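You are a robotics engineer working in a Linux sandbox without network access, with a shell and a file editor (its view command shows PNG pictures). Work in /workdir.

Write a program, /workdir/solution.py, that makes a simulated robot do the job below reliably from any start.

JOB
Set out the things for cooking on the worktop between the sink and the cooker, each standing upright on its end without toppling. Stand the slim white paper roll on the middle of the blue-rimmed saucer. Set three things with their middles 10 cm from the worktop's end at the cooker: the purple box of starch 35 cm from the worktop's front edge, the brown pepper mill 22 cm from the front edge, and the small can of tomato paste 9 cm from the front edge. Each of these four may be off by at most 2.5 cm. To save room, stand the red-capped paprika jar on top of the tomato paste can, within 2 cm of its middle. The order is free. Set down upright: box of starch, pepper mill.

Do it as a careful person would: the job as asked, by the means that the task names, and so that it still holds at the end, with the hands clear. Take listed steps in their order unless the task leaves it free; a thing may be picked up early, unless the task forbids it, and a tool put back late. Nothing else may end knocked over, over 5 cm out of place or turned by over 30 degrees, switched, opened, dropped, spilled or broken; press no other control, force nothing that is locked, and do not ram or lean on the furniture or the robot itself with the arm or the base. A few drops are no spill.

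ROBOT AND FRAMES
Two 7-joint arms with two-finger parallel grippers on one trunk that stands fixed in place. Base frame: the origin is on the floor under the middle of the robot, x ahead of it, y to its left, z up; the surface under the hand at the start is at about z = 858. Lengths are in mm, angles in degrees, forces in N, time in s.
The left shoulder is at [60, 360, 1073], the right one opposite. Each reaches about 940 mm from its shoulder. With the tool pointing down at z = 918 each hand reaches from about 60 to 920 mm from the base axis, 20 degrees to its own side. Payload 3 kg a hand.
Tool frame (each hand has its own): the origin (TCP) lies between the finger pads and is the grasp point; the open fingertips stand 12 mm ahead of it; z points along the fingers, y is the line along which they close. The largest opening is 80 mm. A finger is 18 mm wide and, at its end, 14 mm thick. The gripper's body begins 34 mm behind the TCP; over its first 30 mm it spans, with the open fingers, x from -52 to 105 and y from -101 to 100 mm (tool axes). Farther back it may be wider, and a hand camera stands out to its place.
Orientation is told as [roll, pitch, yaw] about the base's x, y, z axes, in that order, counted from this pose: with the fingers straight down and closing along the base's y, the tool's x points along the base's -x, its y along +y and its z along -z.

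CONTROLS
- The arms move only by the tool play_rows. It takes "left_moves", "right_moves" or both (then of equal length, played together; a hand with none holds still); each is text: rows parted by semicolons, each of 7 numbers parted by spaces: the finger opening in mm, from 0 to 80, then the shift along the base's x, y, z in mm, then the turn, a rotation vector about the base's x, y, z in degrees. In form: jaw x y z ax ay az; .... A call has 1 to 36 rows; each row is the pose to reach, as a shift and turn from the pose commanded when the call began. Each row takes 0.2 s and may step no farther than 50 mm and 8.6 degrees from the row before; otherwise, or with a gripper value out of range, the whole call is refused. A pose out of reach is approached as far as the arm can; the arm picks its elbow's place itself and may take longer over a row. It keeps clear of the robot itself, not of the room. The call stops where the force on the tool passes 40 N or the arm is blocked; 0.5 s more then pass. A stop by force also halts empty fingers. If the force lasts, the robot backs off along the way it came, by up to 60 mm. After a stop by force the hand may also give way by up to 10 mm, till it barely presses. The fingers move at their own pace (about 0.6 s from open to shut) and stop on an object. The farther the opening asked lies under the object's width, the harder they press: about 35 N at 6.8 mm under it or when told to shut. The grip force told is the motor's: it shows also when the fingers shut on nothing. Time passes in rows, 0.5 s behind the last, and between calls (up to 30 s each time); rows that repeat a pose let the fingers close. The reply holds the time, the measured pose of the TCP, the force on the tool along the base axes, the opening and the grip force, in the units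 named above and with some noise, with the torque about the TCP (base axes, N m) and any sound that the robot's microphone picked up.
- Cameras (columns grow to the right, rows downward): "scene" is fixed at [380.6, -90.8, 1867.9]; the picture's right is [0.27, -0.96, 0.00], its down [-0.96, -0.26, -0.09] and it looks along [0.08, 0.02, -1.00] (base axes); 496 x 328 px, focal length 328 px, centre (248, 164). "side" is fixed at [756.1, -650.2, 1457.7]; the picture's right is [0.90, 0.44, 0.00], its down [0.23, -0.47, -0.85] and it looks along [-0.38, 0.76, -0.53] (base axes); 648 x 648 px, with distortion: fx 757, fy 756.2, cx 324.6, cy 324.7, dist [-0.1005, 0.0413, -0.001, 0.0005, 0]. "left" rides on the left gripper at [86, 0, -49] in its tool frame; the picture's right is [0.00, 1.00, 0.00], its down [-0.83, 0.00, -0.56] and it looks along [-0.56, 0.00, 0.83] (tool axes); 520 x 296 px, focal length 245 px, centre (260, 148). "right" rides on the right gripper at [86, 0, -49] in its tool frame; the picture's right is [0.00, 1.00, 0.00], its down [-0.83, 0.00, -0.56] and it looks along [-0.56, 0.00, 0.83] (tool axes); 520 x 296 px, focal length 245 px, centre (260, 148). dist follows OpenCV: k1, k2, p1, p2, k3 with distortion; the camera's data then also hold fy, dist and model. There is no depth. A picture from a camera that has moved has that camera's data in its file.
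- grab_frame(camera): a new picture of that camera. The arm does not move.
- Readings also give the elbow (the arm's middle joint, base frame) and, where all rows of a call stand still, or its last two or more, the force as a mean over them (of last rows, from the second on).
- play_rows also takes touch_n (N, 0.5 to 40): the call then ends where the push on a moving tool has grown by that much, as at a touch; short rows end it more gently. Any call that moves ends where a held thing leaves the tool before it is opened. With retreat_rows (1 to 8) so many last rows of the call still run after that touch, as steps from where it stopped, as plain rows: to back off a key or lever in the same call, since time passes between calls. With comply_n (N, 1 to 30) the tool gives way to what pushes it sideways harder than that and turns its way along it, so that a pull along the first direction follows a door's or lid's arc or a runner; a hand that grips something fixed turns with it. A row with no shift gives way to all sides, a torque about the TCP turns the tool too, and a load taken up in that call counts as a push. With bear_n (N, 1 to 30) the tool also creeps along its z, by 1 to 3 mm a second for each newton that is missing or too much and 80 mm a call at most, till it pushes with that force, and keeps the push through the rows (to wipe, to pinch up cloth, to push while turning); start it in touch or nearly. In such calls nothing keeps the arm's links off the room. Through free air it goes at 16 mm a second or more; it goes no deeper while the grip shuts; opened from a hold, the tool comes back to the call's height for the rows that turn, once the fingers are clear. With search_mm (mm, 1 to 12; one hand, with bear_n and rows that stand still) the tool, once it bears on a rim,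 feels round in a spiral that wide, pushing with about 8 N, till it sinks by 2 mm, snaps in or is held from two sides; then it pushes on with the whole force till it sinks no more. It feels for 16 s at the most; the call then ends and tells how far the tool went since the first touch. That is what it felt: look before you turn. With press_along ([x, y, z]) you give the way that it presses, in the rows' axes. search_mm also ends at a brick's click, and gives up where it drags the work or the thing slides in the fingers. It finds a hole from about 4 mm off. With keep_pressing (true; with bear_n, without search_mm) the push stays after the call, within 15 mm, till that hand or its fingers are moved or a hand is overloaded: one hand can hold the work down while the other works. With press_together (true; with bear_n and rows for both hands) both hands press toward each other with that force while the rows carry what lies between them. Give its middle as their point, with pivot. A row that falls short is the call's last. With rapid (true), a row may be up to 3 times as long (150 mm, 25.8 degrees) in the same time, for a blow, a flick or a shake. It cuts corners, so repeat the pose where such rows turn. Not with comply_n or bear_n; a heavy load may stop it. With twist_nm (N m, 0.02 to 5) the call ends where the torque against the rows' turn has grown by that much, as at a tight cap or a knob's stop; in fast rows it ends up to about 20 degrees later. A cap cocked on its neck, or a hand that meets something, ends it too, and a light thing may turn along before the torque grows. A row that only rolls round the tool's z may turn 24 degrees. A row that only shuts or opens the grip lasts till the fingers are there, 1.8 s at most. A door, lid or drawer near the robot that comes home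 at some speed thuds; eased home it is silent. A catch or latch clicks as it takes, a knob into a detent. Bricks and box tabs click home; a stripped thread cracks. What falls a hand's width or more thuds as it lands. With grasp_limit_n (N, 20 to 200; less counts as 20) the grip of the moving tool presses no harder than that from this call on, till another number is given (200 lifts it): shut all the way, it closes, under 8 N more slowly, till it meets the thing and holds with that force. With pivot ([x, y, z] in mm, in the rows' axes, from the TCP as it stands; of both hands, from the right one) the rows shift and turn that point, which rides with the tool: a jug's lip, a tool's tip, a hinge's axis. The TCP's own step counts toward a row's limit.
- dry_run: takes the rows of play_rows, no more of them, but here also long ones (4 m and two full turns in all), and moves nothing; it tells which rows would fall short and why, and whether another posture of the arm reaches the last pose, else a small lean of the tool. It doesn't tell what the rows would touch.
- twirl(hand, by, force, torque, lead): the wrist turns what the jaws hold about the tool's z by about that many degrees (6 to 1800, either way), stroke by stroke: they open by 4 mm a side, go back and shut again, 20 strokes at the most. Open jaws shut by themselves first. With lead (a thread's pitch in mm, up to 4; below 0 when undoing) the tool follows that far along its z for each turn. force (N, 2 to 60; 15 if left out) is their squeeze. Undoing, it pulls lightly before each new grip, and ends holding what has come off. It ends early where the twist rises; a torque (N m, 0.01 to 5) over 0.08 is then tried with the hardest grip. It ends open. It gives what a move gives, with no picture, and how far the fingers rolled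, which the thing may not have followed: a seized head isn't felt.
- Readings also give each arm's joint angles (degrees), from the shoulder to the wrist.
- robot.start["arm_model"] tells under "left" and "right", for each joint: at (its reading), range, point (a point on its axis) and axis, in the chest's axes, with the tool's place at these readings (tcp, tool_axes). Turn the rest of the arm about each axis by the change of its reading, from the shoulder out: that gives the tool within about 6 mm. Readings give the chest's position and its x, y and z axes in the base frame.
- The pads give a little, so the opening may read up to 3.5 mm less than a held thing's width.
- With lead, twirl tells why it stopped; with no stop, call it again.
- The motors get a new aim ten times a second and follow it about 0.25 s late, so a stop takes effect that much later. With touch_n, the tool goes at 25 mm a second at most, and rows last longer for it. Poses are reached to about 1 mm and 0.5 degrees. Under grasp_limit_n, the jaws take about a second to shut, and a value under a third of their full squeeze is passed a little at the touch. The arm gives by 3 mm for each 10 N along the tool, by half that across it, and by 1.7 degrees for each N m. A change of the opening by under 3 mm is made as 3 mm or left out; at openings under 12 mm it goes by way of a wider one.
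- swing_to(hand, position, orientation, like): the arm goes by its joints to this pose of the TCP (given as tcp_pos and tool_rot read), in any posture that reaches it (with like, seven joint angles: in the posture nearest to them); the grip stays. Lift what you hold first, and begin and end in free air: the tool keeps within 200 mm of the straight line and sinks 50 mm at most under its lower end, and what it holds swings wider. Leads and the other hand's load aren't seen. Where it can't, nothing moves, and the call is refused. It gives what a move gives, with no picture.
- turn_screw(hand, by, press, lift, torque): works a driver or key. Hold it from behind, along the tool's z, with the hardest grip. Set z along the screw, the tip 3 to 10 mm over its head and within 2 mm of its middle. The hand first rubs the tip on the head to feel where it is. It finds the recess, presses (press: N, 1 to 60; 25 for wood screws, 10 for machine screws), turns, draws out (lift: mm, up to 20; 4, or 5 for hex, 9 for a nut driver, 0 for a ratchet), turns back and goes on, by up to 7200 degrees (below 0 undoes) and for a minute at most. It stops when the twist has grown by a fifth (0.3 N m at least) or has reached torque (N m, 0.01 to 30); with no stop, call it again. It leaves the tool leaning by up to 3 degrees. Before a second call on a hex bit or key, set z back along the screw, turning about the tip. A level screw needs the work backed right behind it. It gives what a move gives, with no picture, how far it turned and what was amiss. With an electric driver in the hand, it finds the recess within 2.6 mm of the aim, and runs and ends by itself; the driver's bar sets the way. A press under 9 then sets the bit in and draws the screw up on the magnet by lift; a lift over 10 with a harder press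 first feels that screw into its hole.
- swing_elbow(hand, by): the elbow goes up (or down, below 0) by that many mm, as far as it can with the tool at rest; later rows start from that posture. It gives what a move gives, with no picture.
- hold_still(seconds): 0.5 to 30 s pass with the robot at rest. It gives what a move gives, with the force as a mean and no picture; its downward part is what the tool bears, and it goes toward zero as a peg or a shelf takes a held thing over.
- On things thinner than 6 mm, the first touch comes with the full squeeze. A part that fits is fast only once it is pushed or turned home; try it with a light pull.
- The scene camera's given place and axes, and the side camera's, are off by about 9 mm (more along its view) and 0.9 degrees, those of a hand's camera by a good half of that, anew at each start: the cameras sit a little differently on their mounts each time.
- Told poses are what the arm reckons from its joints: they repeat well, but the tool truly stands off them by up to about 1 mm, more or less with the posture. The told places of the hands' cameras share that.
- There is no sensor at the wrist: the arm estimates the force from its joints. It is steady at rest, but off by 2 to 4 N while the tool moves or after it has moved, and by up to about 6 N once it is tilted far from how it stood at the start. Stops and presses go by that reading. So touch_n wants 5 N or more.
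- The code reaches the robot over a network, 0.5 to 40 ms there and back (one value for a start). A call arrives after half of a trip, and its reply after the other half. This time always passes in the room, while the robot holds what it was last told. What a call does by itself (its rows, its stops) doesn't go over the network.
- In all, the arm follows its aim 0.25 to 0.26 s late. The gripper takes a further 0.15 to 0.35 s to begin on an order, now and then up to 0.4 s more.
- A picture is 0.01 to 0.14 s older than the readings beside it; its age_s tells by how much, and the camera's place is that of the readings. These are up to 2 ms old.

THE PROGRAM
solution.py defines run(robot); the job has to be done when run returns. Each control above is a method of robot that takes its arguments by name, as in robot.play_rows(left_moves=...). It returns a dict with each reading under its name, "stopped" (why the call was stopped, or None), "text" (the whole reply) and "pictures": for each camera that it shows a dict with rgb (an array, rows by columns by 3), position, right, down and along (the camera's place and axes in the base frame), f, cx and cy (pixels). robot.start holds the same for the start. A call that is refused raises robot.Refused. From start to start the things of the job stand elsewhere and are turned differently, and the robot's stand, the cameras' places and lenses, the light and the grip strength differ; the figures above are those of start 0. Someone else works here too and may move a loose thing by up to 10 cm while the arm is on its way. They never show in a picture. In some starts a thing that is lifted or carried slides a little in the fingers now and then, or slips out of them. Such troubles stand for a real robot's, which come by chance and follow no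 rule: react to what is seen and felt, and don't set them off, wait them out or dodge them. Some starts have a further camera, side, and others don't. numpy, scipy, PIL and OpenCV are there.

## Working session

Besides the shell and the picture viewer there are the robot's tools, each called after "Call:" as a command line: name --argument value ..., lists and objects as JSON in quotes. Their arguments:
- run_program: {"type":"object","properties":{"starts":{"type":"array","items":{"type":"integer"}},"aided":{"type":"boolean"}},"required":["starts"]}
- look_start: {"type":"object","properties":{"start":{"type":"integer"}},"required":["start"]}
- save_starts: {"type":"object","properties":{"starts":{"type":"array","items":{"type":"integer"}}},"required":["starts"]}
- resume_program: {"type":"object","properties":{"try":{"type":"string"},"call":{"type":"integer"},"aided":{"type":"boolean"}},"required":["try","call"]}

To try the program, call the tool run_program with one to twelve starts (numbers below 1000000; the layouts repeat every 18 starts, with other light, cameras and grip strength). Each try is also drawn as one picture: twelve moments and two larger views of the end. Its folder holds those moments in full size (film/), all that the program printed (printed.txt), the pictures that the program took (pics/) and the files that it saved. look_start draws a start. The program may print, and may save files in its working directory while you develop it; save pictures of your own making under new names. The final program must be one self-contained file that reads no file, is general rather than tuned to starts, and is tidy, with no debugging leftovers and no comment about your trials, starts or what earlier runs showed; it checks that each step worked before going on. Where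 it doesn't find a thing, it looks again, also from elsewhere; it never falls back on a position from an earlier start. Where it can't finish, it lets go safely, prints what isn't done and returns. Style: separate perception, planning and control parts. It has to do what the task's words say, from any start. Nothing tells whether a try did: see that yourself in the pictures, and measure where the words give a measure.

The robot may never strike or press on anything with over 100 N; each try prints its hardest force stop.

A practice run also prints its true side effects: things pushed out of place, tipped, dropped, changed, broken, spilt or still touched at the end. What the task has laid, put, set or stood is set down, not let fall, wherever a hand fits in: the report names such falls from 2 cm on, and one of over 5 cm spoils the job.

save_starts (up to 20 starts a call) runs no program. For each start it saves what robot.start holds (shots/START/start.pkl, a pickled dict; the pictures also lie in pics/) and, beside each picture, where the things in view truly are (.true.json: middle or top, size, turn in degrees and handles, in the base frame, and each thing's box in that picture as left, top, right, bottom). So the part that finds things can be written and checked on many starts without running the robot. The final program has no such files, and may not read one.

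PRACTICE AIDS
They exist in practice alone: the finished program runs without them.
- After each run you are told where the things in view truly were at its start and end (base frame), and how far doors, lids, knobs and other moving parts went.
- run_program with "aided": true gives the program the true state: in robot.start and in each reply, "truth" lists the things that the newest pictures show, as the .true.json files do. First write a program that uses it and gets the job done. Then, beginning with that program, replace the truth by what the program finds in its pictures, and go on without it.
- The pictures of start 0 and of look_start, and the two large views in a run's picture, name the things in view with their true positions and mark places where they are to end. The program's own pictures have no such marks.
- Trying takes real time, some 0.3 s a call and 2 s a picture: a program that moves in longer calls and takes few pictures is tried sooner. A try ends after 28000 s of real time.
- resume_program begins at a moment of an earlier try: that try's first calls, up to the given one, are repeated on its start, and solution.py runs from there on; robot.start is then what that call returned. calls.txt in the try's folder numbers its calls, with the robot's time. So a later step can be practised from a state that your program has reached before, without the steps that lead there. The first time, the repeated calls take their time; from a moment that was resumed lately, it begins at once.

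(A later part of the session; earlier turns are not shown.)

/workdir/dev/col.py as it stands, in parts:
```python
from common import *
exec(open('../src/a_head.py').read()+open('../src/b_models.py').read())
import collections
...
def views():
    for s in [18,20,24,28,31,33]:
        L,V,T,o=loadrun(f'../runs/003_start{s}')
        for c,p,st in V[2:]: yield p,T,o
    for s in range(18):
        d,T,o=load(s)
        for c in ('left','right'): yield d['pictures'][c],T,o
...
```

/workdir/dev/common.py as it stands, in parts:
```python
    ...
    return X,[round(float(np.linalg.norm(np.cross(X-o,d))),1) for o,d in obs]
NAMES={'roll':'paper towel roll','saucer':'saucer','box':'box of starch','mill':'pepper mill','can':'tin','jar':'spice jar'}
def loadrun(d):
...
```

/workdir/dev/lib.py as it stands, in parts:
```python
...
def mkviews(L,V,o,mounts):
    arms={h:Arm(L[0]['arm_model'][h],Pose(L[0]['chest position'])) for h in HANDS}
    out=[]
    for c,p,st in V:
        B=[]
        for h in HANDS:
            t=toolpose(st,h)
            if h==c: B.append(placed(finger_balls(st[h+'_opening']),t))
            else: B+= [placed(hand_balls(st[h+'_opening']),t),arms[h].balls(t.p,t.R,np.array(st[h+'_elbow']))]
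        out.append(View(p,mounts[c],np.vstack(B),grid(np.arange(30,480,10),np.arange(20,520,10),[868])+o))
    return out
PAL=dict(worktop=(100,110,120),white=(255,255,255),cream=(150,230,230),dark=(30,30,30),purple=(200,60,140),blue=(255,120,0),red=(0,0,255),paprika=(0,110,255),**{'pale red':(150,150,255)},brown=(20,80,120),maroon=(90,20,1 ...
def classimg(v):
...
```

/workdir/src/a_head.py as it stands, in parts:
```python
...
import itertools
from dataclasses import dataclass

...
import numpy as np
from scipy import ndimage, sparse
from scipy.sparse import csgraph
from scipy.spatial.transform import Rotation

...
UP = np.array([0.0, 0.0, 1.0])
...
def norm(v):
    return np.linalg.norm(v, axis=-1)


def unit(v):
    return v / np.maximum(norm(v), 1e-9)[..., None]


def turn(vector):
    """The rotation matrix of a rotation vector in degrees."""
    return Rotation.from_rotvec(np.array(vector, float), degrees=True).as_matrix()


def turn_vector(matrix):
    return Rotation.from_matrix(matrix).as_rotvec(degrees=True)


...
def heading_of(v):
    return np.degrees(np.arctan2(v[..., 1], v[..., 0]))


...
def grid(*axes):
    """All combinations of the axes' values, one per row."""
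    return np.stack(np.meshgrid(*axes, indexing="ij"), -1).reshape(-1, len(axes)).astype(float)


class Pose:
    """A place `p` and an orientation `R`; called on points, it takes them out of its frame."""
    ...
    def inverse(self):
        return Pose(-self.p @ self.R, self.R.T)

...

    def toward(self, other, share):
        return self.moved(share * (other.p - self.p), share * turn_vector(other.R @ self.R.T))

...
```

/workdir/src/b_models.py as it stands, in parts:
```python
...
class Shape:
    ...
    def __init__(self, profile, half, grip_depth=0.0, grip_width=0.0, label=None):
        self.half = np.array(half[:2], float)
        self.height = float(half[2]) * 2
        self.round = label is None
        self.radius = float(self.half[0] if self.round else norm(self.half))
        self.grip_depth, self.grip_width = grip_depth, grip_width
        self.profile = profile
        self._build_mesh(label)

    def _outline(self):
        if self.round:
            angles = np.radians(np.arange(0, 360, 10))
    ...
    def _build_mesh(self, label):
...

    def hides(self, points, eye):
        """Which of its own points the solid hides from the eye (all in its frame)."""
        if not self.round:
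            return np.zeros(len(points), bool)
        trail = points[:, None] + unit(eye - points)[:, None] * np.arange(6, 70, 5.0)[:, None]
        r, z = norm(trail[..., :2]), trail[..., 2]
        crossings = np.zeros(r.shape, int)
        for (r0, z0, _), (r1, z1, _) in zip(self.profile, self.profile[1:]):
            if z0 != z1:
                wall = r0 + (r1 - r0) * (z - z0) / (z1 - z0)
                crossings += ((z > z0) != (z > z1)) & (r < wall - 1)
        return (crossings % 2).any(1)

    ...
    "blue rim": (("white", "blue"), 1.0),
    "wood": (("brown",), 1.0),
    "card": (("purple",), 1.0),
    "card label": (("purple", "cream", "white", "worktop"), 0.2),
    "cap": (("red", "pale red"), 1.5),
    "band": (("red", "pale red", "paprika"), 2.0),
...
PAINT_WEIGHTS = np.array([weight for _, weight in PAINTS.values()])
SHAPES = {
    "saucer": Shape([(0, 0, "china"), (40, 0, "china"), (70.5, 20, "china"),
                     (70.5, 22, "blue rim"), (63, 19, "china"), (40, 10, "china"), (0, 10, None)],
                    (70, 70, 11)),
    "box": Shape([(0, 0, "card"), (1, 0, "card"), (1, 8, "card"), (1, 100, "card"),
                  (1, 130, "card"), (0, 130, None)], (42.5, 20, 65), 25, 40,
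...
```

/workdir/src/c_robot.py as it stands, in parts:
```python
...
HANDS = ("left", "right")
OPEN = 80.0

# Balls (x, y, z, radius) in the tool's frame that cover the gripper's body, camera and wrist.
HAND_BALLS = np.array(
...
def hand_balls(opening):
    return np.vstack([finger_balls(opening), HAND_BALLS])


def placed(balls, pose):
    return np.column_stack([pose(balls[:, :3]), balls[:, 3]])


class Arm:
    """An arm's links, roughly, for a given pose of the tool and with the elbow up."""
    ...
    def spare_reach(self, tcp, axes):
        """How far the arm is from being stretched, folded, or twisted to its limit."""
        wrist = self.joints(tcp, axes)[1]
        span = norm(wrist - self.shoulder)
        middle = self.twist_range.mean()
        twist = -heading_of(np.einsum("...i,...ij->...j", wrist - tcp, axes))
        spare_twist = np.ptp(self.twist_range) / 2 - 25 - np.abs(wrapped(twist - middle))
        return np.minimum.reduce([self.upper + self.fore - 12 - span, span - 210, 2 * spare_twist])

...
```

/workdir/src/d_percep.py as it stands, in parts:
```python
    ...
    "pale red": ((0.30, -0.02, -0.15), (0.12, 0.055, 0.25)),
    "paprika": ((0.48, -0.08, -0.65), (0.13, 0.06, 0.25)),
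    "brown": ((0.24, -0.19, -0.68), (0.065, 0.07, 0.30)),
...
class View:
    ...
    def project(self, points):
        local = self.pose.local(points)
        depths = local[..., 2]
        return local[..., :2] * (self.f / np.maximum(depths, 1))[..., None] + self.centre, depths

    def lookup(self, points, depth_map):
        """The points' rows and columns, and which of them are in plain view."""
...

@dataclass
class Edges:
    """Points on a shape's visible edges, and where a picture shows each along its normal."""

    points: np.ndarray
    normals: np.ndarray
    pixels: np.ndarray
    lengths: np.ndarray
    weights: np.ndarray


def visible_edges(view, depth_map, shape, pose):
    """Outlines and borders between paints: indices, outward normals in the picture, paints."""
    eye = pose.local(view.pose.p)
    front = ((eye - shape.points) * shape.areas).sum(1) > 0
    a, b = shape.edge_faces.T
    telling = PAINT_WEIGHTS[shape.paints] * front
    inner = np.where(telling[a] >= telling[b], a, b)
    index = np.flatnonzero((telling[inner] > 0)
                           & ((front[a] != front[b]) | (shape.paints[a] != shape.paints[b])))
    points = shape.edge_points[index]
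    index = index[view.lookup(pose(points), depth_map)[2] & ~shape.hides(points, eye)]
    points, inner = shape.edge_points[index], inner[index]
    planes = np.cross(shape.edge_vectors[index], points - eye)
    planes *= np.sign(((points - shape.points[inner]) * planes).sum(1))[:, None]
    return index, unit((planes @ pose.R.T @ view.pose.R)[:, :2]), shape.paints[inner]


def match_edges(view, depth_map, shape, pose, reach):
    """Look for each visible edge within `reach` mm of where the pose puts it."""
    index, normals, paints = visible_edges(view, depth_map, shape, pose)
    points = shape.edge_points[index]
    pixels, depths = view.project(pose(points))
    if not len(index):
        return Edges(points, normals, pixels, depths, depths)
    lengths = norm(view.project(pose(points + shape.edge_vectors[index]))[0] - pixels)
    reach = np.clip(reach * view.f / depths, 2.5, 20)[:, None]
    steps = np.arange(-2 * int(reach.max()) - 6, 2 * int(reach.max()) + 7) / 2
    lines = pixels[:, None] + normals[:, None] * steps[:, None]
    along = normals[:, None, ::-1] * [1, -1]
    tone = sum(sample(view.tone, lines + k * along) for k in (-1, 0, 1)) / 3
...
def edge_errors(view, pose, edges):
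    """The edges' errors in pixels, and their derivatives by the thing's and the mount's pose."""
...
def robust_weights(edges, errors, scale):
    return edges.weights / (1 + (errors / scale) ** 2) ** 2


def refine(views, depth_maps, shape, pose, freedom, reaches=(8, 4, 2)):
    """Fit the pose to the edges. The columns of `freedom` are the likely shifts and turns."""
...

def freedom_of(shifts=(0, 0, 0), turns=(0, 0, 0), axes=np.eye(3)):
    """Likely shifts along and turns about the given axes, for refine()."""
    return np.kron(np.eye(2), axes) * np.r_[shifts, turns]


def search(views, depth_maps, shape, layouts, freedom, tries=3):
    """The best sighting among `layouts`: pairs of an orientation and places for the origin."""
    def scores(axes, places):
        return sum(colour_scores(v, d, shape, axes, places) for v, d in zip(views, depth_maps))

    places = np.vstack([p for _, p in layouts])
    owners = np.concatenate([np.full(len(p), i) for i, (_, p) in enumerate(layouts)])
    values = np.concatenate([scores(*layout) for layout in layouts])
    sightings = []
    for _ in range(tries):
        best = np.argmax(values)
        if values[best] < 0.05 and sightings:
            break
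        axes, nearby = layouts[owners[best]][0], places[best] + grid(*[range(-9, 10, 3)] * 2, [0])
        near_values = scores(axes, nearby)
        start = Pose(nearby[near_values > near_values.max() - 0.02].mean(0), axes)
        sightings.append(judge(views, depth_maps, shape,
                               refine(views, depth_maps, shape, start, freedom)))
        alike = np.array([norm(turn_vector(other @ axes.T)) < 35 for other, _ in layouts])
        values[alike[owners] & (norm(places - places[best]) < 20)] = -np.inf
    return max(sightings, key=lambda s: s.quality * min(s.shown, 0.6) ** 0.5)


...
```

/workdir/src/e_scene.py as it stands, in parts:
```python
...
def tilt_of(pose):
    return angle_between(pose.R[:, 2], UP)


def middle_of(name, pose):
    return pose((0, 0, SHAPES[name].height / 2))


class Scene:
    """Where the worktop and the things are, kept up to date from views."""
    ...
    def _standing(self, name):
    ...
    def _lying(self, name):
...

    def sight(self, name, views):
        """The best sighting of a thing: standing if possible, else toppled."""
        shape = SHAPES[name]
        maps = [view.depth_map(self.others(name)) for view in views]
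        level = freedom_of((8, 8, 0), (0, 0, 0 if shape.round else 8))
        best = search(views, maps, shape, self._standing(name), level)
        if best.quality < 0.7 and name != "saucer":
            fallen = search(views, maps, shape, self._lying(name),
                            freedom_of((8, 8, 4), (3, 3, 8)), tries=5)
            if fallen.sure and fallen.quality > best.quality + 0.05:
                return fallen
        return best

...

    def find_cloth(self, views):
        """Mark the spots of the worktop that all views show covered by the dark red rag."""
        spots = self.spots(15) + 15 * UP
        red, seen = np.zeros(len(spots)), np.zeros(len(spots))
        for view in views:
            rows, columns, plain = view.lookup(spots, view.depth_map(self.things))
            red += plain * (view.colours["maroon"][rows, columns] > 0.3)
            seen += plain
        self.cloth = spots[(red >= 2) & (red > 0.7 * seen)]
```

View /workdir/dev/m1.png

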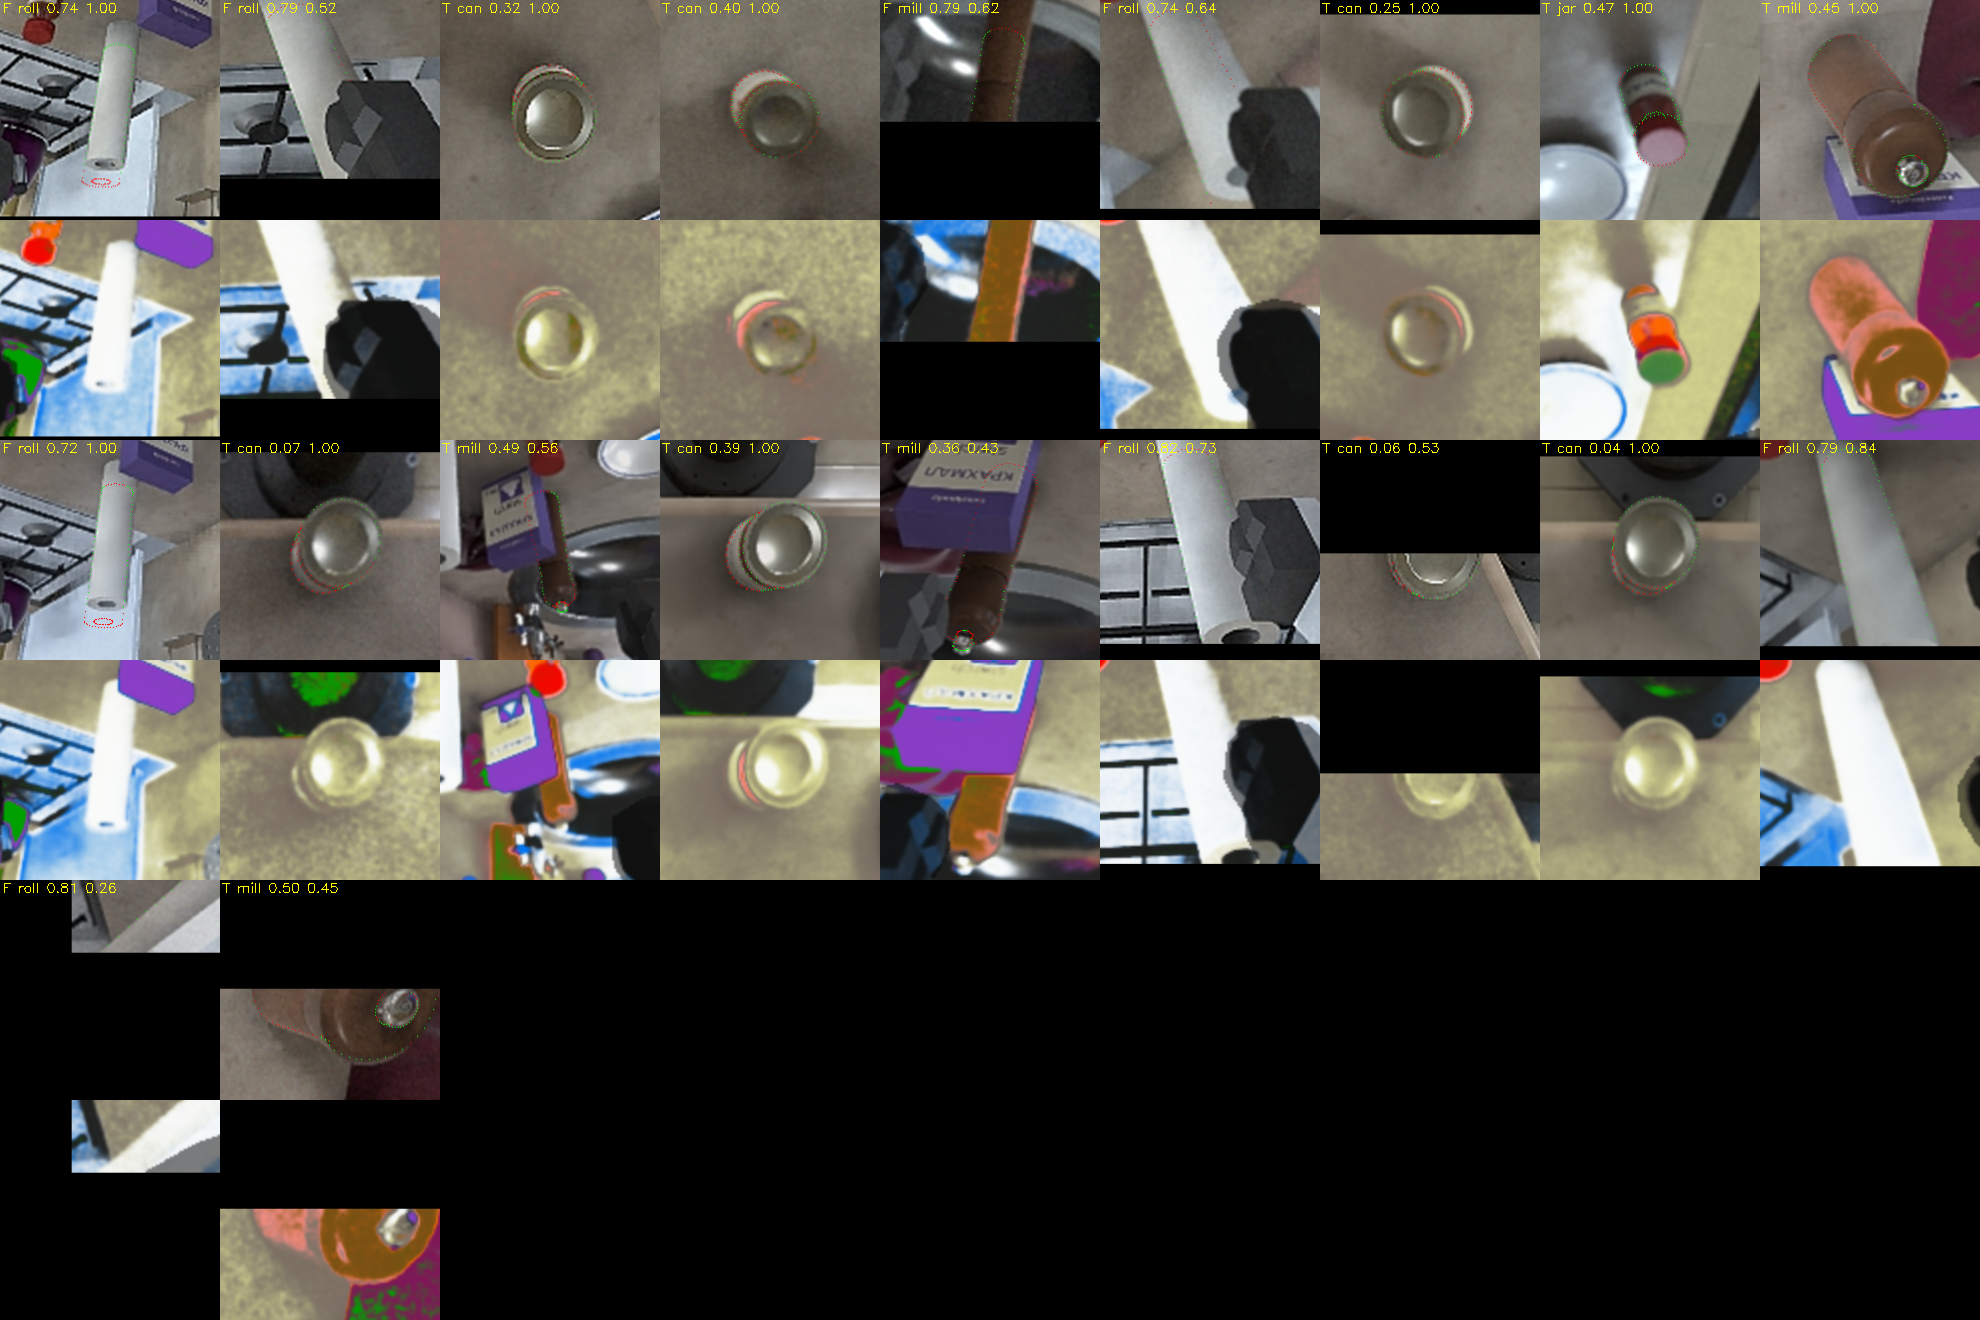

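```bash
cd /workdir/src; python3 - <<'E'
s=open('b_models.py').read()
s=s.replace('"wood": (("brown",), 1.0)','"wood": (("brown", "pale red"), 1.0)').replace('"cap": (("red", "pale red"), 1.5)','"cap": (("red", "pale red", "pink"), 1.5)')
s=s.replace('''        self._build_mesh(label)

''','''        self._build_mesh(label)
        self.balls = self._cover()

''').replace('''    def hides(self''','''    def _cover(self):
        """Balls (x, y, z, radius) that stand in for the solid when it is carried."""
        radius = 15
        if self.round:
            angles = np.radians(np.arange(0, 360, 60))
            ring = np.stack([np.cos(angles), np.sin(angles)], -1) * (self.radius - radius + 1)
        else:
            ring = grid((-1, 0, 1), (-1, 1)) * (self.half - radius + 3)
        heights = np.linspace(radius, self.height - radius, int(self.height / 35) + 1)
        return np.array([(x, y, z, radius) for z in heights for x, y in ring])

    def hides(self''')
open('b_models.py','w').write(s)

s=open('a_head.py').read()
a=s.index('    def toward(self')
s=s[:a]+'''
def tool_axes(stances):
    """The tool's orientations. A stance is (x, y, z, yaw, lean): the fingers point down, lean
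    away from the camera's side by `lean` and are turned by `yaw`; they always close level.
    """
    yaw, lean = np.radians(stances[..., 3]), np.radians(stances[..., 4])
    ahead = np.stack([np.cos(yaw), np.sin(yaw), 0 * yaw], -1)
    along = ahead * np.sin(lean)[..., None] - UP * np.cos(lean)[..., None]
    across = np.cross(UP, ahead)
    return np.stack([np.cross(across, along), across, along], -1)


def tool_pose(stance):
    return Pose(stance[:3], tool_axes(stance))


def raised(stances, by):
    return stances + np.array([0, 0, by, 0, 0])

'''
open('a_head.py','w').write(s)

s=open('c_robot.py').read()
s=s.replace('''OPEN = 80.0
''','''OPEN = 80.0
YAW_RANGES = {"left": (-210, 120), "right": (-120, 210)}
''')
s=s.replace('''def placed(balls, pose):
    return np.column_stack([pose(balls[:, :3]), balls[:, 3]])
''','''def placed(balls, places, axes):
    """Balls given in a frame, for one or many places and orientations of that frame."""
    centres = balls[:, :3] @ np.swapaxes(axes, -1, -2) + places[..., None, :]
    return np.concatenate([centres, np.broadcast_to(balls[:, 3:], centres.shape[:-1] + (1,))], -1)
''').replace("/ 2 - 25 - np.abs","/ 2 - 20 - np.abs")
open('c_robot.py','w').write(s)

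s=open('d_percep.py').read()
s=s.replace('''    "paprika": ((0.48''','''    "pink": ((0.30, 0.10, 0.10), (0.12, 0.04, 0.25)),
    "paprika": ((0.48''')
a=s.index('@dataclass\nclass Sighting');b=s.index('def freedom_of')
s=s[:a]+'''@dataclass
class Sighting:
    """A pose, how well the pictures bear it out (0 to 1), and in how many full views' worth."""

    pose: Pose
    quality: float
    shown: float

    @property
    def sure(self):
        return self.quality > 0.52 and self.shown > 0.3

    @property
    def evidence(self):
        return (self.quality - 0.3) * np.sqrt(self.shown)


def judge(views, depth_maps, shape, pose):
    """Compare the colours and edges that the pose predicts with those in the views."""
    points, normals = pose(shape.points), unit(shape.areas) @ pose.R.T
    weights = PAINT_WEIGHTS[shape.paints]
    telling = norm(shape.areas) * weights * (weights >= 0.5)
    total = shown = 0.0
    for view, depth_map in zip(views, depth_maps):
        rows, columns, seen = view.lookup(points, depth_map)
        facing = telling * seen * np.maximum((unit(view.pose.p - points) * normals).sum(1) - 0.15, 0)
        edges = match_edges(view, depth_map, shape, pose, 2)
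        if edges.lengths.sum() < 2 or not facing.any():
            continue
        share = min(facing.sum() / (0.12 * telling.sum()), 1)
        colour = np.average(view.paints[shape.paints, rows, columns], weights=facing)
        tolerance = np.maximum(2.0, 2.5 * view.f / view.project(pose(edges.points))[1])
        errors = edge_errors(view, pose, edges)[0]
        outline = robust_weights(edges, errors, tolerance).sum() / edges.lengths.sum()
        total += share * np.sqrt(colour * outline)
        shown += share
    return Sighting(pose, total / max(shown, 1e-6), shown)


'''+s[b:]
s=s.replace("key=lambda s: s.quality * min(s.shown, 0.6) ** 0.5)","key=lambda sighting: sighting.evidence)")
open('d_percep.py','w').write(s)

s=open('e_scene.py').read()
a=s.index('    def sight(self');b=s.index('    def find_cloth')
s=s[:a]+'''    def _depth_maps(self, name, views):
        return [view.depth_map(self.others(name)) for view in views]

    def find_standing(self, name, views):
        shape = SHAPES[name]
        return search(views, self._depth_maps(name, views), shape, self._standing(name),
                      freedom_of((8, 8, 0), (0, 0, 0 if shape.round else 8)))

    def find_lying(self, name, views):
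        return search(views, self._depth_maps(name, views), SHAPES[name], self._lying(name),
                      freedom_of((8, 8, 4), (3, 3, 8)), tries=5)

    def follow(self, name, views):
        """The thing's sighting near its last pose."""
        shape, pose, maps = SHAPES[name], self.things[name], self._depth_maps(name, views)
        if tilt_of(pose) < 1:
            freedom = freedom_of((3, 3, 0), (0, 0, 0 if shape.round else 3))
        else:
            freedom = freedom_of((3, 3, 2), (2, 2, 3))
        return judge(views, maps, shape, refine(views, maps, shape, pose, freedom, (6, 3, 2)))

    def update(self, views, names):
        """Find the things anew in the views. Returns the names of those that were made out.

        A hidden thing keeps its pose. One that is gone from its place and shows nowhere else
        is dropped from `things`.
        """
        kept = {name: self.follow(name, views) for name in names if name in self.things}
        found = set()
        for name in sorted(names, key=lambda n: -kept[n].quality if n in kept else 0):
            old = kept.get(name)
            hidden = old is not None and old.shown <= 0.45 and not old.sure
            best = self.find_standing(name, views)
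            if old and old.sure and old.evidence > best.evidence - 0.03:
                best = old
            if not hidden and best.quality < 0.62 and name != "saucer":
                fallen = self.find_lying(name, views)
                if fallen.evidence > best.evidence + 0.05 and fallen.quality > best.quality:
                    best = fallen
            elsewhere = old is not None and norm(best.pose.p - old.pose.p) > 10
            if hidden and elsewhere and (best.quality < 0.72 or best.shown < 0.8):
                continue
            if best.sure:
                self.things[name] = best.pose
                found.add(name)
            elif old and not hidden:
                del self.things[name]
        return found

    def find_held(self, name, views, tool, grip):
        """The sighting of a thing that may have slid or swung in the fingers.

        `grip` is its last pose in the tool's frame.
        """
        shape, layouts = SHAPES[name], []
        slides = grid([0], [0], np.arange(-36, 7, 3))
        for swing in range(-90, 91, 5) if tilt_of(tool @ grip) > 20 else range(-25, 26, 5):
            pose = tool @ Pose(R=turn([0, swing, 0])) @ grip
            layouts.append((pose.R, pose(slides)))
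        maps = self._depth_maps(name, views)
        freedom = freedom_of((3, 1, 6), (1, 3, 0 if shape.round else 2), tool.R)
        kept = judge(views, maps, shape, refine(views, maps, shape, tool @ grip, freedom))
        best = search(views, maps, shape, layouts, freedom, spread=0)
        return best if best.evidence > kept.evidence + 0.02 else kept

'''+s[b:]
open('e_scene.py','w').write(s)
s=open('d_percep.py').read()
s=s.replace("freedom, tries=3):","freedom, tries=3, spread=9):").replace('''        axes, nearby = layouts[owners[best]][0], places[best] + grid(*[range(-9, 10, 3)] * 2, [0])
''','''        axes = layouts[owners[best]][0]
        nearby = places[best] + grid(*[range(-spread, spread + 1, 3)] * 2, [0])
''').replace('''        alike = np.array([norm(turn_vector(other @ axes.T)) < 35 for other, _ in layouts])
        values[alike[owners] & (norm(places - places[best]) < 20)] = -np.inf
''','''        alike = np.array([norm(turn_vector(other @ axes.T)) < 7 + 3 * spread for other, _ in layouts])
        values[alike[owners] & (norm(places - places[best]) < 7 + 1.5 * spread)] = -np.inf
''')
open('d_percep.py','w').write(s)
E
cat > f_plan.py <<'E'

# ======================================================================================
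# Planning
# ======================================================================================

TITLES = {"roll": "paper roll", "box": "box of starch", "mill": "pepper mill",
          "can": "tomato paste can", "jar": "paprika jar", "saucer": "saucer"}
# From the worktop's front edge and from its end at the cooker.
GOAL_SPOTS = {"box": (350, 100), "mill": (220, 100), "can": (90, 100)}
TOLERANCES = {"roll": 15, "box": 16, "mill": 16, "can": 16, "jar": 12}

# The kitchen's fittings, as lower and upper corners in the worktop's frame.
FITTINGS = np.array([
    [(280, -20, 585), (700, 1400, 1500)],  # wall cupboard
    [(245, -20, 620), (300, 1400, 900)],  # its handles
    [(80, -700, 780), (700, 0, 1500)],  # cooker hood
    [(505, -700, 0), (700, 1400, 600)],  # wall and the utensils on it
    [(440, 520, 0), (700, 1400, 600)],  # colander and chopping board
    [(340, 680, 0), (700, 1400, 300)],  # mixer tap
    [(0, 900, 0), (700, 1400, 350)],  # drinking water tap
    [(-20, -700, -50), (600, -25, 28)],  # pan grate
    [(200, -700, 0), (600, -200, 300)],  # kettle
], float)
SINK = (270, 780), 240  # middle and radius

# Stances of the right hand in the worktop's frame; the left hand's are their mirror images.
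REST = (50, -120, 420, 50, 12)
LOOKOUTS = [(120, 120, 330, 0, -18), (170, 150, 330, 95, 0), (50, 280, 400, 0, 12),
            (140, 330, 350, -45, -5)]
MIRROR_AT = 300

ENOUGH_ROOM, LEAST_ROOM = 35.0, 5.0
CARRY_HEIGHT = 25.0
BLOCKED = 1000.0


def own_stance(worktop, hand, stance):
    x, y, z, yaw, lean = stance
    if hand == "left":
        y, yaw = 2 * MIRROR_AT - y, -yaw
    return np.r_[worktop((x, y, z)), yaw + heading_of(worktop.R[:, 0]), lean]


def goal_of(name, worktop, things):
    """Where the thing's foot belongs."""
    if name in GOAL_SPOTS:
        return worktop((*GOAL_SPOTS[name], 0))
    support, height = Scene.SUPPORTS[name]
    return things[support].p + height * UP


def unfinished(scene):
    """The things that do not yet stand as the job asks."""
    names = []
    for name, tolerance in TOLERANCES.items():
        support = Scene.SUPPORTS.get(name, (name,))[0]
        if name in scene.things and support in scene.things and support not in names:
            off = scene.things[name].p - goal_of(name, scene.worktop, scene.things)
            if tilt_of(scene.things[name]) < 5 and norm(off[:2]) < tolerance and abs(off[2]) < 8:
                continue
        names.append(name)
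    return names


def crowding(room):
    """The cost of having so little room."""
    return (np.maximum(ENOUGH_ROOM - room, 0) / 9) ** 2 + 40 * np.maximum(LEAST_ROOM - room, 0)


class Space:
    """The room that one arm has among the fittings, the resting arm and the given things."""

    def __init__(self, scene, arms, hand, things):
        self.worktop, self.arm, self.things = scene.worktop, arms[hand], things
        self.cloth = cKDTree(scene.cloth) if len(scene.cloth) else None
        idle = HANDS[1 - HANDS.index(hand)]
        rest = tool_pose(own_stance(scene.worktop, idle, REST))
        balls = np.vstack([placed(hand_balls(OPEN), rest.p, rest.R),
                           arms[idle].balls(rest.p, rest.R)[:3]])
        centres = scene.worktop.local(balls[:, :3])
        self.boxes = [*FITTINGS, ((centres - balls[:, 3:]).min(0), (centres + balls[:, 3:]).max(0))]

    def _distances(self, balls):
        """From each row of balls to the nearest obstacle other than the worktop."""
        flat = balls.reshape(-1, 4)
        points, radii = self.worktop.local(flat[:, :3]), flat[:, 3]
        lows, highs = points.T - radii - ENOUGH_ROOM, points.T + radii + ENOUGH_ROOM
        room = np.full(len(flat), ENOUGH_ROOM)

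        def near(low, high):
            index = np.flatnonzero((lows[2] < high[2]) & (highs[2] > low[2]))
            for k in (0, 1):
                index = index[(lows[k, index] < high[k]) & (highs[k, index] > low[k])]
            return index

        def note(index, distances):
            room[index] = np.minimum(room[index], distances - radii[index])

        for low, high in self.boxes:
            index = near(low, high)
            note(index, norm(points[index] - np.clip(points[index], low, high)))
        for name, pose in self.things.items():
            ends = self.worktop.local(pose([0 * UP, SHAPES[name].height * UP]))
            index = near(ends.min(0) - SHAPES[name].radius, ends.max(0) + SHAPES[name].radius)
            note(index, SHAPES[name].distance(pose.local(flat[index, :3])))
        if self.cloth is not None:  # soft: better avoided, but never in the way
            spots = self.worktop.local(self.cloth.data)
            index = near(spots.min(0) - 25, spots.max(0) + 25)
            note(index, np.maximum(self.cloth.query(flat[index, :3])[0] - 25, radii[index] + 15))
        return room.reshape(balls.shape[:-1]).min(-1)

    def _heights(self, balls):
        return (balls[..., 2] - balls[..., 3]).min(-1) - self.worktop.p[2]

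    def room(self, stances, opening, load=None):
        """The least clearance at each stance; `load` is balls in the tool's frame."""
        places, axes = stances[:, :3], tool_axes(stances)
        balls = np.concatenate([placed(hand_balls(opening), places, axes),
                                self.arm.balls(places, axes)], 1)
        limits = [self._distances(balls), 2 * self._heights(balls),
                  LEAST_ROOM + 3 * self.arm.spare_reach(places, axes)]
        if load is not None:
            balls = placed(load, places, axes)
            limits += [self._distances(balls), 3 * self._heights(balls) + 15]
        return np.min(limits, 0)

    def room_for(self, name, pose):
        """The clearance round a thing that stands there."""
        return self._distances(placed(SHAPES[name].balls, pose.p, pose.R))


def path_between(start, end, step=8.0):
    count = int(max(norm(end[:3] - start[:3]), 4 * norm(end[3:] - start[3:])) / step) + 2
    return np.linspace(start, end, count)


class Route:
    """The best way between two stances, searched on a lattice of places.

    `toll(stances)` is the cost per mm at each stance; the tool turns evenly on the way.
    """

    STEP = 20.0

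    def __init__(self, worktop, start, end, heights, toll):
        self.toll = toll
        ends = worktop.local([start[:3], end[:3]])
        lows = np.minimum(ends.min(0)[:2], (40, 40))
        highs = np.maximum(ends.max(0)[:2] + 40, (420, 520))
        xs, ys = [np.arange(low, high, self.STEP) for low, high in zip(lows, highs)]
        places = np.vstack([worktop(grid(xs, ys, heights)), start[:3], end[:3]])
        done, left = norm(places - start[:3]), norm(places - end[:3])
        shares = done / np.maximum(done + left, 1e-6)
        shares[-1] = 1
        stances = np.column_stack([places, start[3:] + shares[:, None] * (end[3:] - start[3:])])
        tolls = toll(stances)

        nodes = np.arange(len(places) - 2).reshape(len(xs), len(ys), len(heights))
        pairs = []
        for offset in [o for o in itertools.product((-1, 0, 1), repeat=3) if o > (0, 0, 0)]:
            here = tuple(slice(max(-k, 0), n - max(k, 0)) for k, n in zip(offset, nodes.shape))
            there = tuple(slice(max(k, 0), n - max(-k, 0)) for k, n in zip(offset, nodes.shape))
            pairs.append(np.stack([nodes[here].ravel(), nodes[there].ravel()]))
        for node, distances in ((nodes.size, done), (nodes.size + 1, left)):
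            pairs.append(np.stack([np.full(6, node), np.argsort(distances[:-2])[:6]]))
        a, b = np.hstack(pairs)
        costs = (norm(places[a] - places[b]) + 1e-3) * (tolls[a] + tolls[b]) / 2
        graph = sparse.csr_matrix((costs, (a, b)), shape=(len(places),) * 2)
        totals, previous = csgraph.dijkstra(graph, False, nodes.size, return_predecessors=True)
        chain = [nodes.size + 1]
        while chain[-1] != nodes.size:
            chain.append(previous[chain[-1]])
        self.stances, self.cost = stances[chain[::-1]], totals[-1]

    def _price(self, start, end):
        return self.toll(path_between(start, end)).mean() * (norm(end[:3] - start[:3]) + 3)

    def corners(self):
        """The way with its needless corners cut."""
        stances = self.stances
        totals = np.cumsum([0] + [self._price(a, b) for a, b in zip(stances, stances[1:])])
        kept = [0]
        while kept[-1] < len(stances) - 1:
            i = kept[-1]
            kept.append(next(j for j in range(len(stances) - 1, i, -1) if j == i + 1 or
                             self._price(stances[i], stances[j]) <= totals[j] - totals[i]))
        return stances[kept]


def dense(corners):
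    return np.vstack([path_between(a, b) for a, b in zip(corners, corners[1:])])


def stance_for(grip, foot, yaws):
    """The stances, one per yaw, in which a thing held with `grip` stands upright on `foot`."""
    lean = np.degrees(np.arctan2(-grip.R[0, 2], -grip.R[2, 2]))
    stances = grid([0], [0], [0], yaws, [lean])
    stances[:, :3] = foot - tool_axes(stances) @ grip.p
    return stances


@dataclass
class Move:
    """Take a thing at the stance `pick` and stand it on `foot` with the tool at `yaw`."""

    name: str
    hand: str
    pick: np.ndarray
    grip: Pose
    foot: np.ndarray
    yaw: float
    cost: float
    final: bool = True

    @property
    def place(self):
        return stance_for(self.grip, self.foot, [self.yaw])[0]


class Planner:
    """Chooses the order, the hand, the grasp and the way."""

    # The gripper's face and the camera, which must stay off the thing that is grasped.
    PALM = np.vstack([grid(range(-30, 31, 6), (-20, 0, 20), [-34]), [(85, 0, -34), (105, 0, -34)]])

    def __init__(self, scene, arms):
        self.scene, self.arms = scene, arms

    def space(self, hand, things):
        return Space(self.scene, self.arms, hand, things)

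    # ---- grasps

    def _grasps(self, name, pose, hand):
        """Groups of grasps that hold the thing alike: (cost, stances)."""
        shape, (low, high) = SHAPES[name], YAW_RANGES[hand]
        upright = tilt_of(pose) < 25
        if shape.round and upright:
            yaw_groups = [np.arange(low, high + 1, 15.0)]
        else:
            across = pose.R[:, 1] if not shape.round else unit(np.cross(UP, pose.R[:, 2]))
            yaws = heading_of(across) - 90 + np.arange(-360, 541, 180) if abs(across[2]) < 0.3 else []
            yaw_groups = [[yaw] for yaw in yaws if low <= yaw <= high]
        if upright:
            depths, leans = np.arange(shape.grip_depth, 13, -2), (0, 8, 16, 24, 34)
        else:
            depths, leans = (shape.height / 2, shape.height / 3, 24, 16), range(-45, 46, 15)
        for yaws, lean in itertools.product(yaw_groups, leans):
            for depth in depths:
                stances = grid(*pose((0, 0, shape.height - depth))[:, None], yaws, [lean])
                if shape.distance(pose.local(tool_pose(stances[0])(self.PALM))).min() > 4:
                    lever = 0 if upright else shape.height / 2 - depth
                    yield (lean / 14) ** 2 * upright + (lever / 30) ** 2, stances
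                    break

    def hover(self, name, pose, stances):
        """The stances raised till the fingertips are well above the thing."""
        top = pose(SHAPES[name].corners)[:, 2].max()
        return raised(stances, top + 32 - np.atleast_2d(stances)[0, 2])

    def _stance_costs(self, space, name, pose, stances):
        hover = self.hover(name, pose, stances)
        room = np.minimum(space.room(stances, OPEN), space.room(hover, OPEN))
        facing = heading_of(stances[:, :3] - space.arm.shoulder) / 2
        costs = crowding(room) + ((stances[:, 3] - facing) / 75) ** 2
        return np.where(room < LEAST_ROOM, BLOCKED, costs)

    def options(self, name, things, foot, hands=HANDS):
        """Ways to take the thing and stand it on `foot`, the cheapest first."""
        pose, moves = things[name], []
        others = {n: p for n, p in things.items() if n != name}
        for hand in hands:
            space = self.space(hand, others)
            yaws = np.arange(YAW_RANGES[hand][0], YAW_RANGES[hand][1] + 1, 15.0)
            for cost, picks in self._grasps(name, pose, hand):
                pick_costs = self._stance_costs(space, name, pose, picks)
                if pick_costs.min() >= BLOCKED:
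                    continue
                places = stance_for(tool_pose(picks[0]).inverse() @ pose, foot, yaws)
                if abs(places[0, 4]) > 95:
                    continue
                costs = (cost + pick_costs[:, None] + ((picks[:, 3:4] - yaws) / 90) ** 2
                         + self._stance_costs(space, name, Pose(foot), places))
                i, j = np.unravel_index(np.argmin(costs), costs.shape)
                grip = tool_pose(picks[i]).inverse() @ pose
                move = Move(name, hand, picks[i], grip, foot, yaws[j], costs[i, j])
                move.cost += self.foot_cost(move, others)
                if move.cost < BLOCKED:
                    moves.append(move)
        return sorted(moves, key=lambda move: move.cost)

    def _support(self, name, foot):
        on_worktop = foot[2] < self.scene.worktop.p[2] + 5
        return None if on_worktop else Scene.SUPPORTS.get(name, (None,))[0]

    def foot_cost(self, move, others):
        """The cost of the room that the thing has at its new place."""
        around = {n: p for n, p in others.items() if n != self._support(move.name, move.foot)}
        room = self.space(move.hand, around).room_for(move.name, tool_pose(move.place) @ move.grip)
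        return BLOCKED if room < LEAST_ROOM else crowding(room)

    def lift(self, name, foot):
        """How far a thing must rise from that foot to be carried."""
        return CARRY_HEIGHT + (10 if self._support(name, foot) == "saucer" else 0)

    # ---- ways

    def carry_route(self, move, start, others):
        """The way for a held thing to just over its new place: low, and wide of the others."""
        shape, space = SHAPES[move.name], self.space(move.hand, others)
        load = placed(shape.balls, move.grip.p, move.grip.R)
        end = raised(move.place, self.lift(move.name, move.foot))

        def room(stances):
            return space.room(stances, shape.grip_width, load)

        def toll(stances):
            feet = placed(load, stances[:, :3], tool_axes(stances))
            heights = (feet[..., 2] - feet[..., 3]).min(-1) - space.worktop.p[2]
            return 1 + np.abs(heights - CARRY_HEIGHT) / 12 + crowding(room(stances))

        hang = move.place[2] - move.foot[2]
        heights = hang + CARRY_HEIGHT + np.array([0, 22, 45, 70, 100, 135, 185, 230])
        if abs(start[4] - end[4]) > 45:
            heights = np.r_[np.arange(start[2] - space.worktop.p[2], heights[0] - 10, 25), heights]
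        route = Route(space.worktop, start, end, heights, toll)
        route.room = room
        return route

    def free_route(self, hand, start, end):
        """The way for an empty hand: above the things, as far as the arm and the cupboard allow."""
        space = self.space(hand, self.scene.things)

        def toll(stances):
            lack = np.maximum(space.worktop.p[2] + 270 - stances[:, 2], 0)
            return 1 + lack / 20 + crowding(space.room(stances, OPEN))

        route = Route(space.worktop, start, end, np.arange(60, 421, 30), toll)
        route.room = lambda stances: space.room(stances, OPEN)
        return route

    @staticmethod
    def checked(route):
        """The route's corners, or None if it is tighter anywhere than is safe."""
        corners = route.corners()
        room = route.room(dense(corners))
        return corners if room.min() >= min(LEAST_ROOM, room[0] - 1) else None

    def _routed(self, options, things):
        """The best of the first few options with the cost of its way added, or None."""
        best = None
        for move in options[:4]:
            if best and best.cost < move.cost + 1.5:
                break
            others = {n: p for n, p in things.items() if n != move.name}
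            start = raised(move.pick, self.lift(move.name, things[move.name].p))
            route = self.carry_route(move, start, others)
            move = replace(move, cost=move.cost + (route.cost - norm(move.place[:3] - start[:3])) / 150)
            if (best is None or move.cost < best.cost) and self.checked(route) is not None:
                best = move
        return best

    # ---- order

    def next_move(self, names, avoid=()):
        """The first move of the best order for the named things, or one that makes room.

        `avoid` holds pairs of a thing and a hand that have not worked.
        """
        steps = {}

        def step(name, done):
            """[cost, options, best move once routed] for a thing after those in `done`."""
            if (name, done) not in steps:
                things = dict(self.scene.things)
                for other in sorted(done):
                    things[other] = Pose(goal_of(other, self.scene.worktop, things),
                                         np.eye(3) if other != "box" else self.scene.worktop.R)
                hands = [hand for hand in HANDS if (name, hand) not in avoid] or HANDS
                options = self.options(name, things, goal_of(name, self.scene.worktop, things), hands)
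                steps[name, done] = Step(things, options, options[0].cost if options else BLOCKED)
            return steps[name, done]

        def price(order):
            # A blocked step weighs less the later it comes, and so does the stack's delicacy.
            costs = [step(name, frozenset(order[:k])).cost for k, name in enumerate(order)]
            return (sum(c * (len(order) - k if c >= BLOCKED else 1) for k, c in enumerate(costs))
                    - (0.7 * order.index("jar") if "jar" in order else 0))

        orders = [order for order in itertools.permutations(names)
                  if not {"can", "jar"} <= set(order) or order.index("can") < order.index("jar")]
        while True:
            order = min(orders, key=price)
            chain = [step(name, frozenset(order[:k])) for k, name in enumerate(order)]
            unrouted = next((s for s in chain if s.options), None)
            if unrouted is None:
                return chain[0].move or self._make_room(order[0], names)
            unrouted.move, unrouted.options = self._routed(unrouted.options, unrouted.things), []
            unrouted.cost = unrouted.move.cost if unrouted.move else BLOCKED

    def _make_room(self, stuck, names):
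        """Park what stands on the stuck thing's goal, else the thing itself or a neighbour."""
        things = self.scene.things
        goal, at = goal_of(stuck, self.scene.worktop, things), middle_of(stuck, things[stuck])
        support = self._support(stuck, goal)

        def distance(name, point):
            return SHAPES[name].distance(things[name].local(point))

        loose = [n for n in TOLERANCES if n in things and n not in (stuck, support)]
        blockers = [n for n in loose if distance(n, goal + 20 * UP) < SHAPES[stuck].radius + 12]
        neighbours = sorted((n for n in loose if distance(n, at) < 130), key=lambda n: distance(n, at))
        for name in dict.fromkeys(blockers + [stuck] + neighbours):
            for foot in self._parking_spots(name, names):
                move = self._routed(self.options(name, things, foot), things)
                if move:
                    return replace(move, final=False)
        return None

    def _parking_spots(self, name, names):
        """A few free spots of the worktop, off the goals and near its middle."""
        scene = self.scene
        local = grid(np.arange(70, 361, 20), np.arange(70, 481, 20), [0])
        spots = scene.worktop(local)
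        gaps = [norm(local[:, :2] - SINK[0]) - SINK[1]]
        gaps += [norm(local[:, :2] - GOAL_SPOTS[n]) - 45 for n in names if n in GOAL_SPOTS]
        gaps += [SHAPES[n].distance(p.local(spots + 10 * UP)) for n, p in scene.others(name).items()]
        gaps += [norm(spots - spot) - 20 for spot in scene.cloth]
        gaps = np.min(gaps, 0) - SHAPES[name].radius
        away = norm((spots - middle_of(name, scene.things[name]))[:, :2])
        merit = np.minimum(gaps, 70) - 0.1 * norm(local[:, :2] - (180, 260))
        merit[(gaps < 20) | (away < 90)] = -np.inf
        for _ in range(4):
            best = np.argmax(merit)
            if np.isfinite(merit[best]):
                yield spots[best]
                merit[norm(spots - spots[best]) < 70] = -np.inf


@dataclass
class Step:
    """One thing's turn in an order: the layout then, and what is known of its cost."""

    things: dict
    options: list
    cost: float
    move: Move = None

E
sed -i 's/^from dataclasses import dataclass/from dataclasses import dataclass, replace/; s/^from scipy import ndimage, sparse/from scipy import sparse/; s/^from scipy.spatial.transform import Rotation/from scipy.spatial import cKDTree\nfrom scipy.spatial.transform import Rotation/' a_head.py
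cd ../dev; sed -i "s/placed(finger_balls(st\[h+'_opening'\]),t)/placed(finger_balls(st[h+'_opening']),t.p,t.R)/; s/placed(hand_balls(st\[h+'_opening'\]),t)/placed(hand_balls(st[h+'_opening']),t.p,t.R)/; s/'pale red':(150,150,255)/'pale red':(150,150,255),'pink':(255,150,255)/" lib.py
cat > t5.py <<'E'
from lib import *
import time,sys
np.set_printoptions(precision=0,suppress=True,linewidth=200)
def setup(s):
    d,T,o=load(s)
    sc=Scene(Pose(o+[0,0,868]));sc.things={n:Pose([*T[NAMES[n]]['centre'][:2],868],turn([0,0,T[NAMES[n]]['yaw']])) for n in SHAPES}
    sc.cloth=sc.worktop(grid(np.arange(340,510,15),np.arange(385,560,15),[15]))
    arms={h:Arm(d['arm_model'][h],Pose(d['chest position'])) for h in HANDS}
    return sc,Planner(sc,arms)
def simulate(sc,pl):
    out=[];t0=time.time()
    for k in range(12):
        names=unfinished(sc)
        if not names: break
        m=pl.next_move(names)
        if m is None: out.append('STUCK '+str(names));break
        r=pl.carry_route(m,raised(m.pick,pl.lift(m.name,sc.things[m.name].p)),sc.others(m.name));c=pl.checked(r)
        f=pl.checked(pl.free_route(m.hand,own_stance(sc.worktop,m.hand,REST),pl.hover(m.name,sc.things[m.name],m.pick)))
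        out.append(f"{m.name}{'' if m.final else '(park)'} {m.hand[0]} y{m.pick[3]:.0f}>{m.yaw:.0f} l{m.pick[4]:.0f}{'' if abs(m.place[4]-m.pick[4])<1 else '>%.0f'%m.place[4]} c{m.cost:.0f} h{(c[:,2].max()-m.place[2]+m.foot[2]-868):.0f} r{r.room(dense(c)).min():.0f}{' NOFREE' if f is None else ''}")
        P=tool_pose(m.place)@m.grip
        sc.things[m.name]=Pose(P.p,turn(heading_of(P.R[:,0])*UP))
    return ' | '.join(out)+f' {time.time()-t0:.0f}s'
if __name__=='__main__':
  for s in map(int,sys.argv[1:]): print(s,simulate(*setup(s)),flush=True)
E
export OMP_NUM_THREADS=1; python3 t5.py 0 1 2 3 4 5 6 7 8 > o1.txt 2>&1 & python3 t5.py 9 10 11 12 13 14 15 16 17 > o2.txt 2>&1; wait; cat o1.txt o2.txt
```

```text
0 can l y-15>0 l0 c0 h25 r29 | roll r y15>30 l0 c3 h47 r23 | box r y0>0 l0 c1 h25 r15 | jar r y15>15 l0 c5 h95 r23 | mill l y-15>-30 l0 c0 h25 r23 19s
1 can r y15>15 l0 c0 h25 r35 | jar r y30>15 l16 c7 h95 r25 | mill l y-15>-45 l8 c4 h47 r15 | roll r y15>15 l0 c3 h47 r23 | box r y0>45 l0 c2 h25 r15 16s
2 can r y15>15 l0 c-0 h25 r35 | box r y0>30 l0 c3 h25 r15 | mill l y-15>-15 l8 c1 h25 r25 | roll r y15>15 l16 c5 h45 r16 | jar r y0>0 l0 c6 h95 r16 22s
3 can l y-30>-30 l0 c0 h25 r33 | roll r y15>30 l0 c3 h47 r23 | box r y0>0 l0 c2 h25 r15 | mill l y-15>-15 l0 c1 h25 r19 | jar r y15>15 l0 c5 h95 r22 19s
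4 can r y15>15 l0 c0 h25 r35 | box r y0>0 l16 c4 h25 r15 | mill l y0>-15 l0 c1 h25 r20 | roll l y-15>-15 l8 c3 h47 r23 | jar l y-45>-30 l8 c5 h95 r23 24s
5 can r y15>15 l0 c0 h25 r35 | mill l y-15>-15 l8 c5 h47 r15 | roll r y15>15 l0 c3 h47 r23 | box r y0>45 l0 c2 h25 r15 | jar r y15>15 l0 c5 h95 r25 20s
6 roll l y-15>-15 l0 c3 h47 r23 | can r y45>30 l0 c0 h25 r34 | mill l y-60>-45 l0 c6 h70 r20 | box r y0>45 l0 c2 h25 r15 | jar r y15>15 l0 c5 h95 r21 13s
7 can r y15>15 l0 c0 h25 r35 | mill l y15>30 l16 c7 h47 r18 | roll r y15>15 l0 c3 h47 r23 | box r y0>45 l0 c3 h25 r15 | jar r y15>15 l0 c5 h95 r25 17s
8 roll l y-15>-15 l0 c3 h47 r23 | can r y15>15 l0 c0 h25 r35 | jar r y15>15 l0 c5 h95 r25 | box r y0>0 l0 c1 h25 r15 | mill l y-15>-30 l0 c1 h25 r24 17s
9 can r y15>15 l0 c0 h25 r35 | roll l y-15>-15 l0 c3 h47 r21 | mill l y-30>-30 l0 c5 h70 r21 | box r y0>120 l16 c8 h25 r15 | jar l y-15>-15 l0 c5 h95 r15 16s
10 can l y-30>-30 l0 c0 h25 r35 | roll r y15>30 l0 c4 h47 r23 | box r y0>0 l0 c1 h25 r15 | mill l y-15>-15 l0 c3 h47 r25 | jar r y60>30 l0 c5 h95 r22 20s
11 roll r y15>15 l0 c3 h47 r23 | box r y180>75 l0 c9 h25 r15 | can l y-30>-30 l0 c0 h25 r35 | jar r y15>15 l0 c5 h95 r20 | mill l y-15>-30 l0 c3 h25 r15 18s
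12 roll r y15>15 l0 c3 h47 r23 | box r y0>0 l0 c3 h25 r15 | can r y15>15 l0 c0 h25 r35 | jar r y15>15 l0 c5 h95 r23 | mill l y-15>-45 l8 c2 h25 r21 14s
13 can l y-30>-30 l0 c0 h25 r31 | jar r y0>0 l0 c5 h95 r22 | roll l y-15>-15 l0 c2 h47 r23 | mill r y75>30 l0 c7 h70 r15 | box r y0>45 l0 c2 h25 r15 19s
14 can l y-60>-15 l0 c1 h25 r35 | jar r y15>15 l0 c5 h95 r25 | mill l y-60>-45 l0 c4 h47 r15 | roll r y15>15 l0 c3 h47 r23 | box r y0>45 l0 c2 h25 r15 17s
15 can r y15>15 l0 c0 h25 r35 | jar r y15>15 l0 c5 h95 r24 | mill l y-15>-45 l8 c2 h25 r20 | roll r y15>15 l8 c3 h47 r20 | box r y0>45 l0 c2 h25 r15 17s
16 roll r y15>15 l0 c3 h47 r23 | box r y0>0 l0 c1 h25 r15 | can r y0>0 l8 c0 h25 r27 | jar r y45>30 l0 c5 h95 r21 | mill l y-30>-45 l8 c3 h47 r15 19s
17 can r y45>30 l0 c0 h25 r35 | jar r y45>30 l8 c5 h95 r24 | mill l y-60>-45 l8 c4 h25 r12 | roll l y-15>-15 l8 c3 h47 r23 | box r y0>45 l0 c2 h25 r15 19s
```

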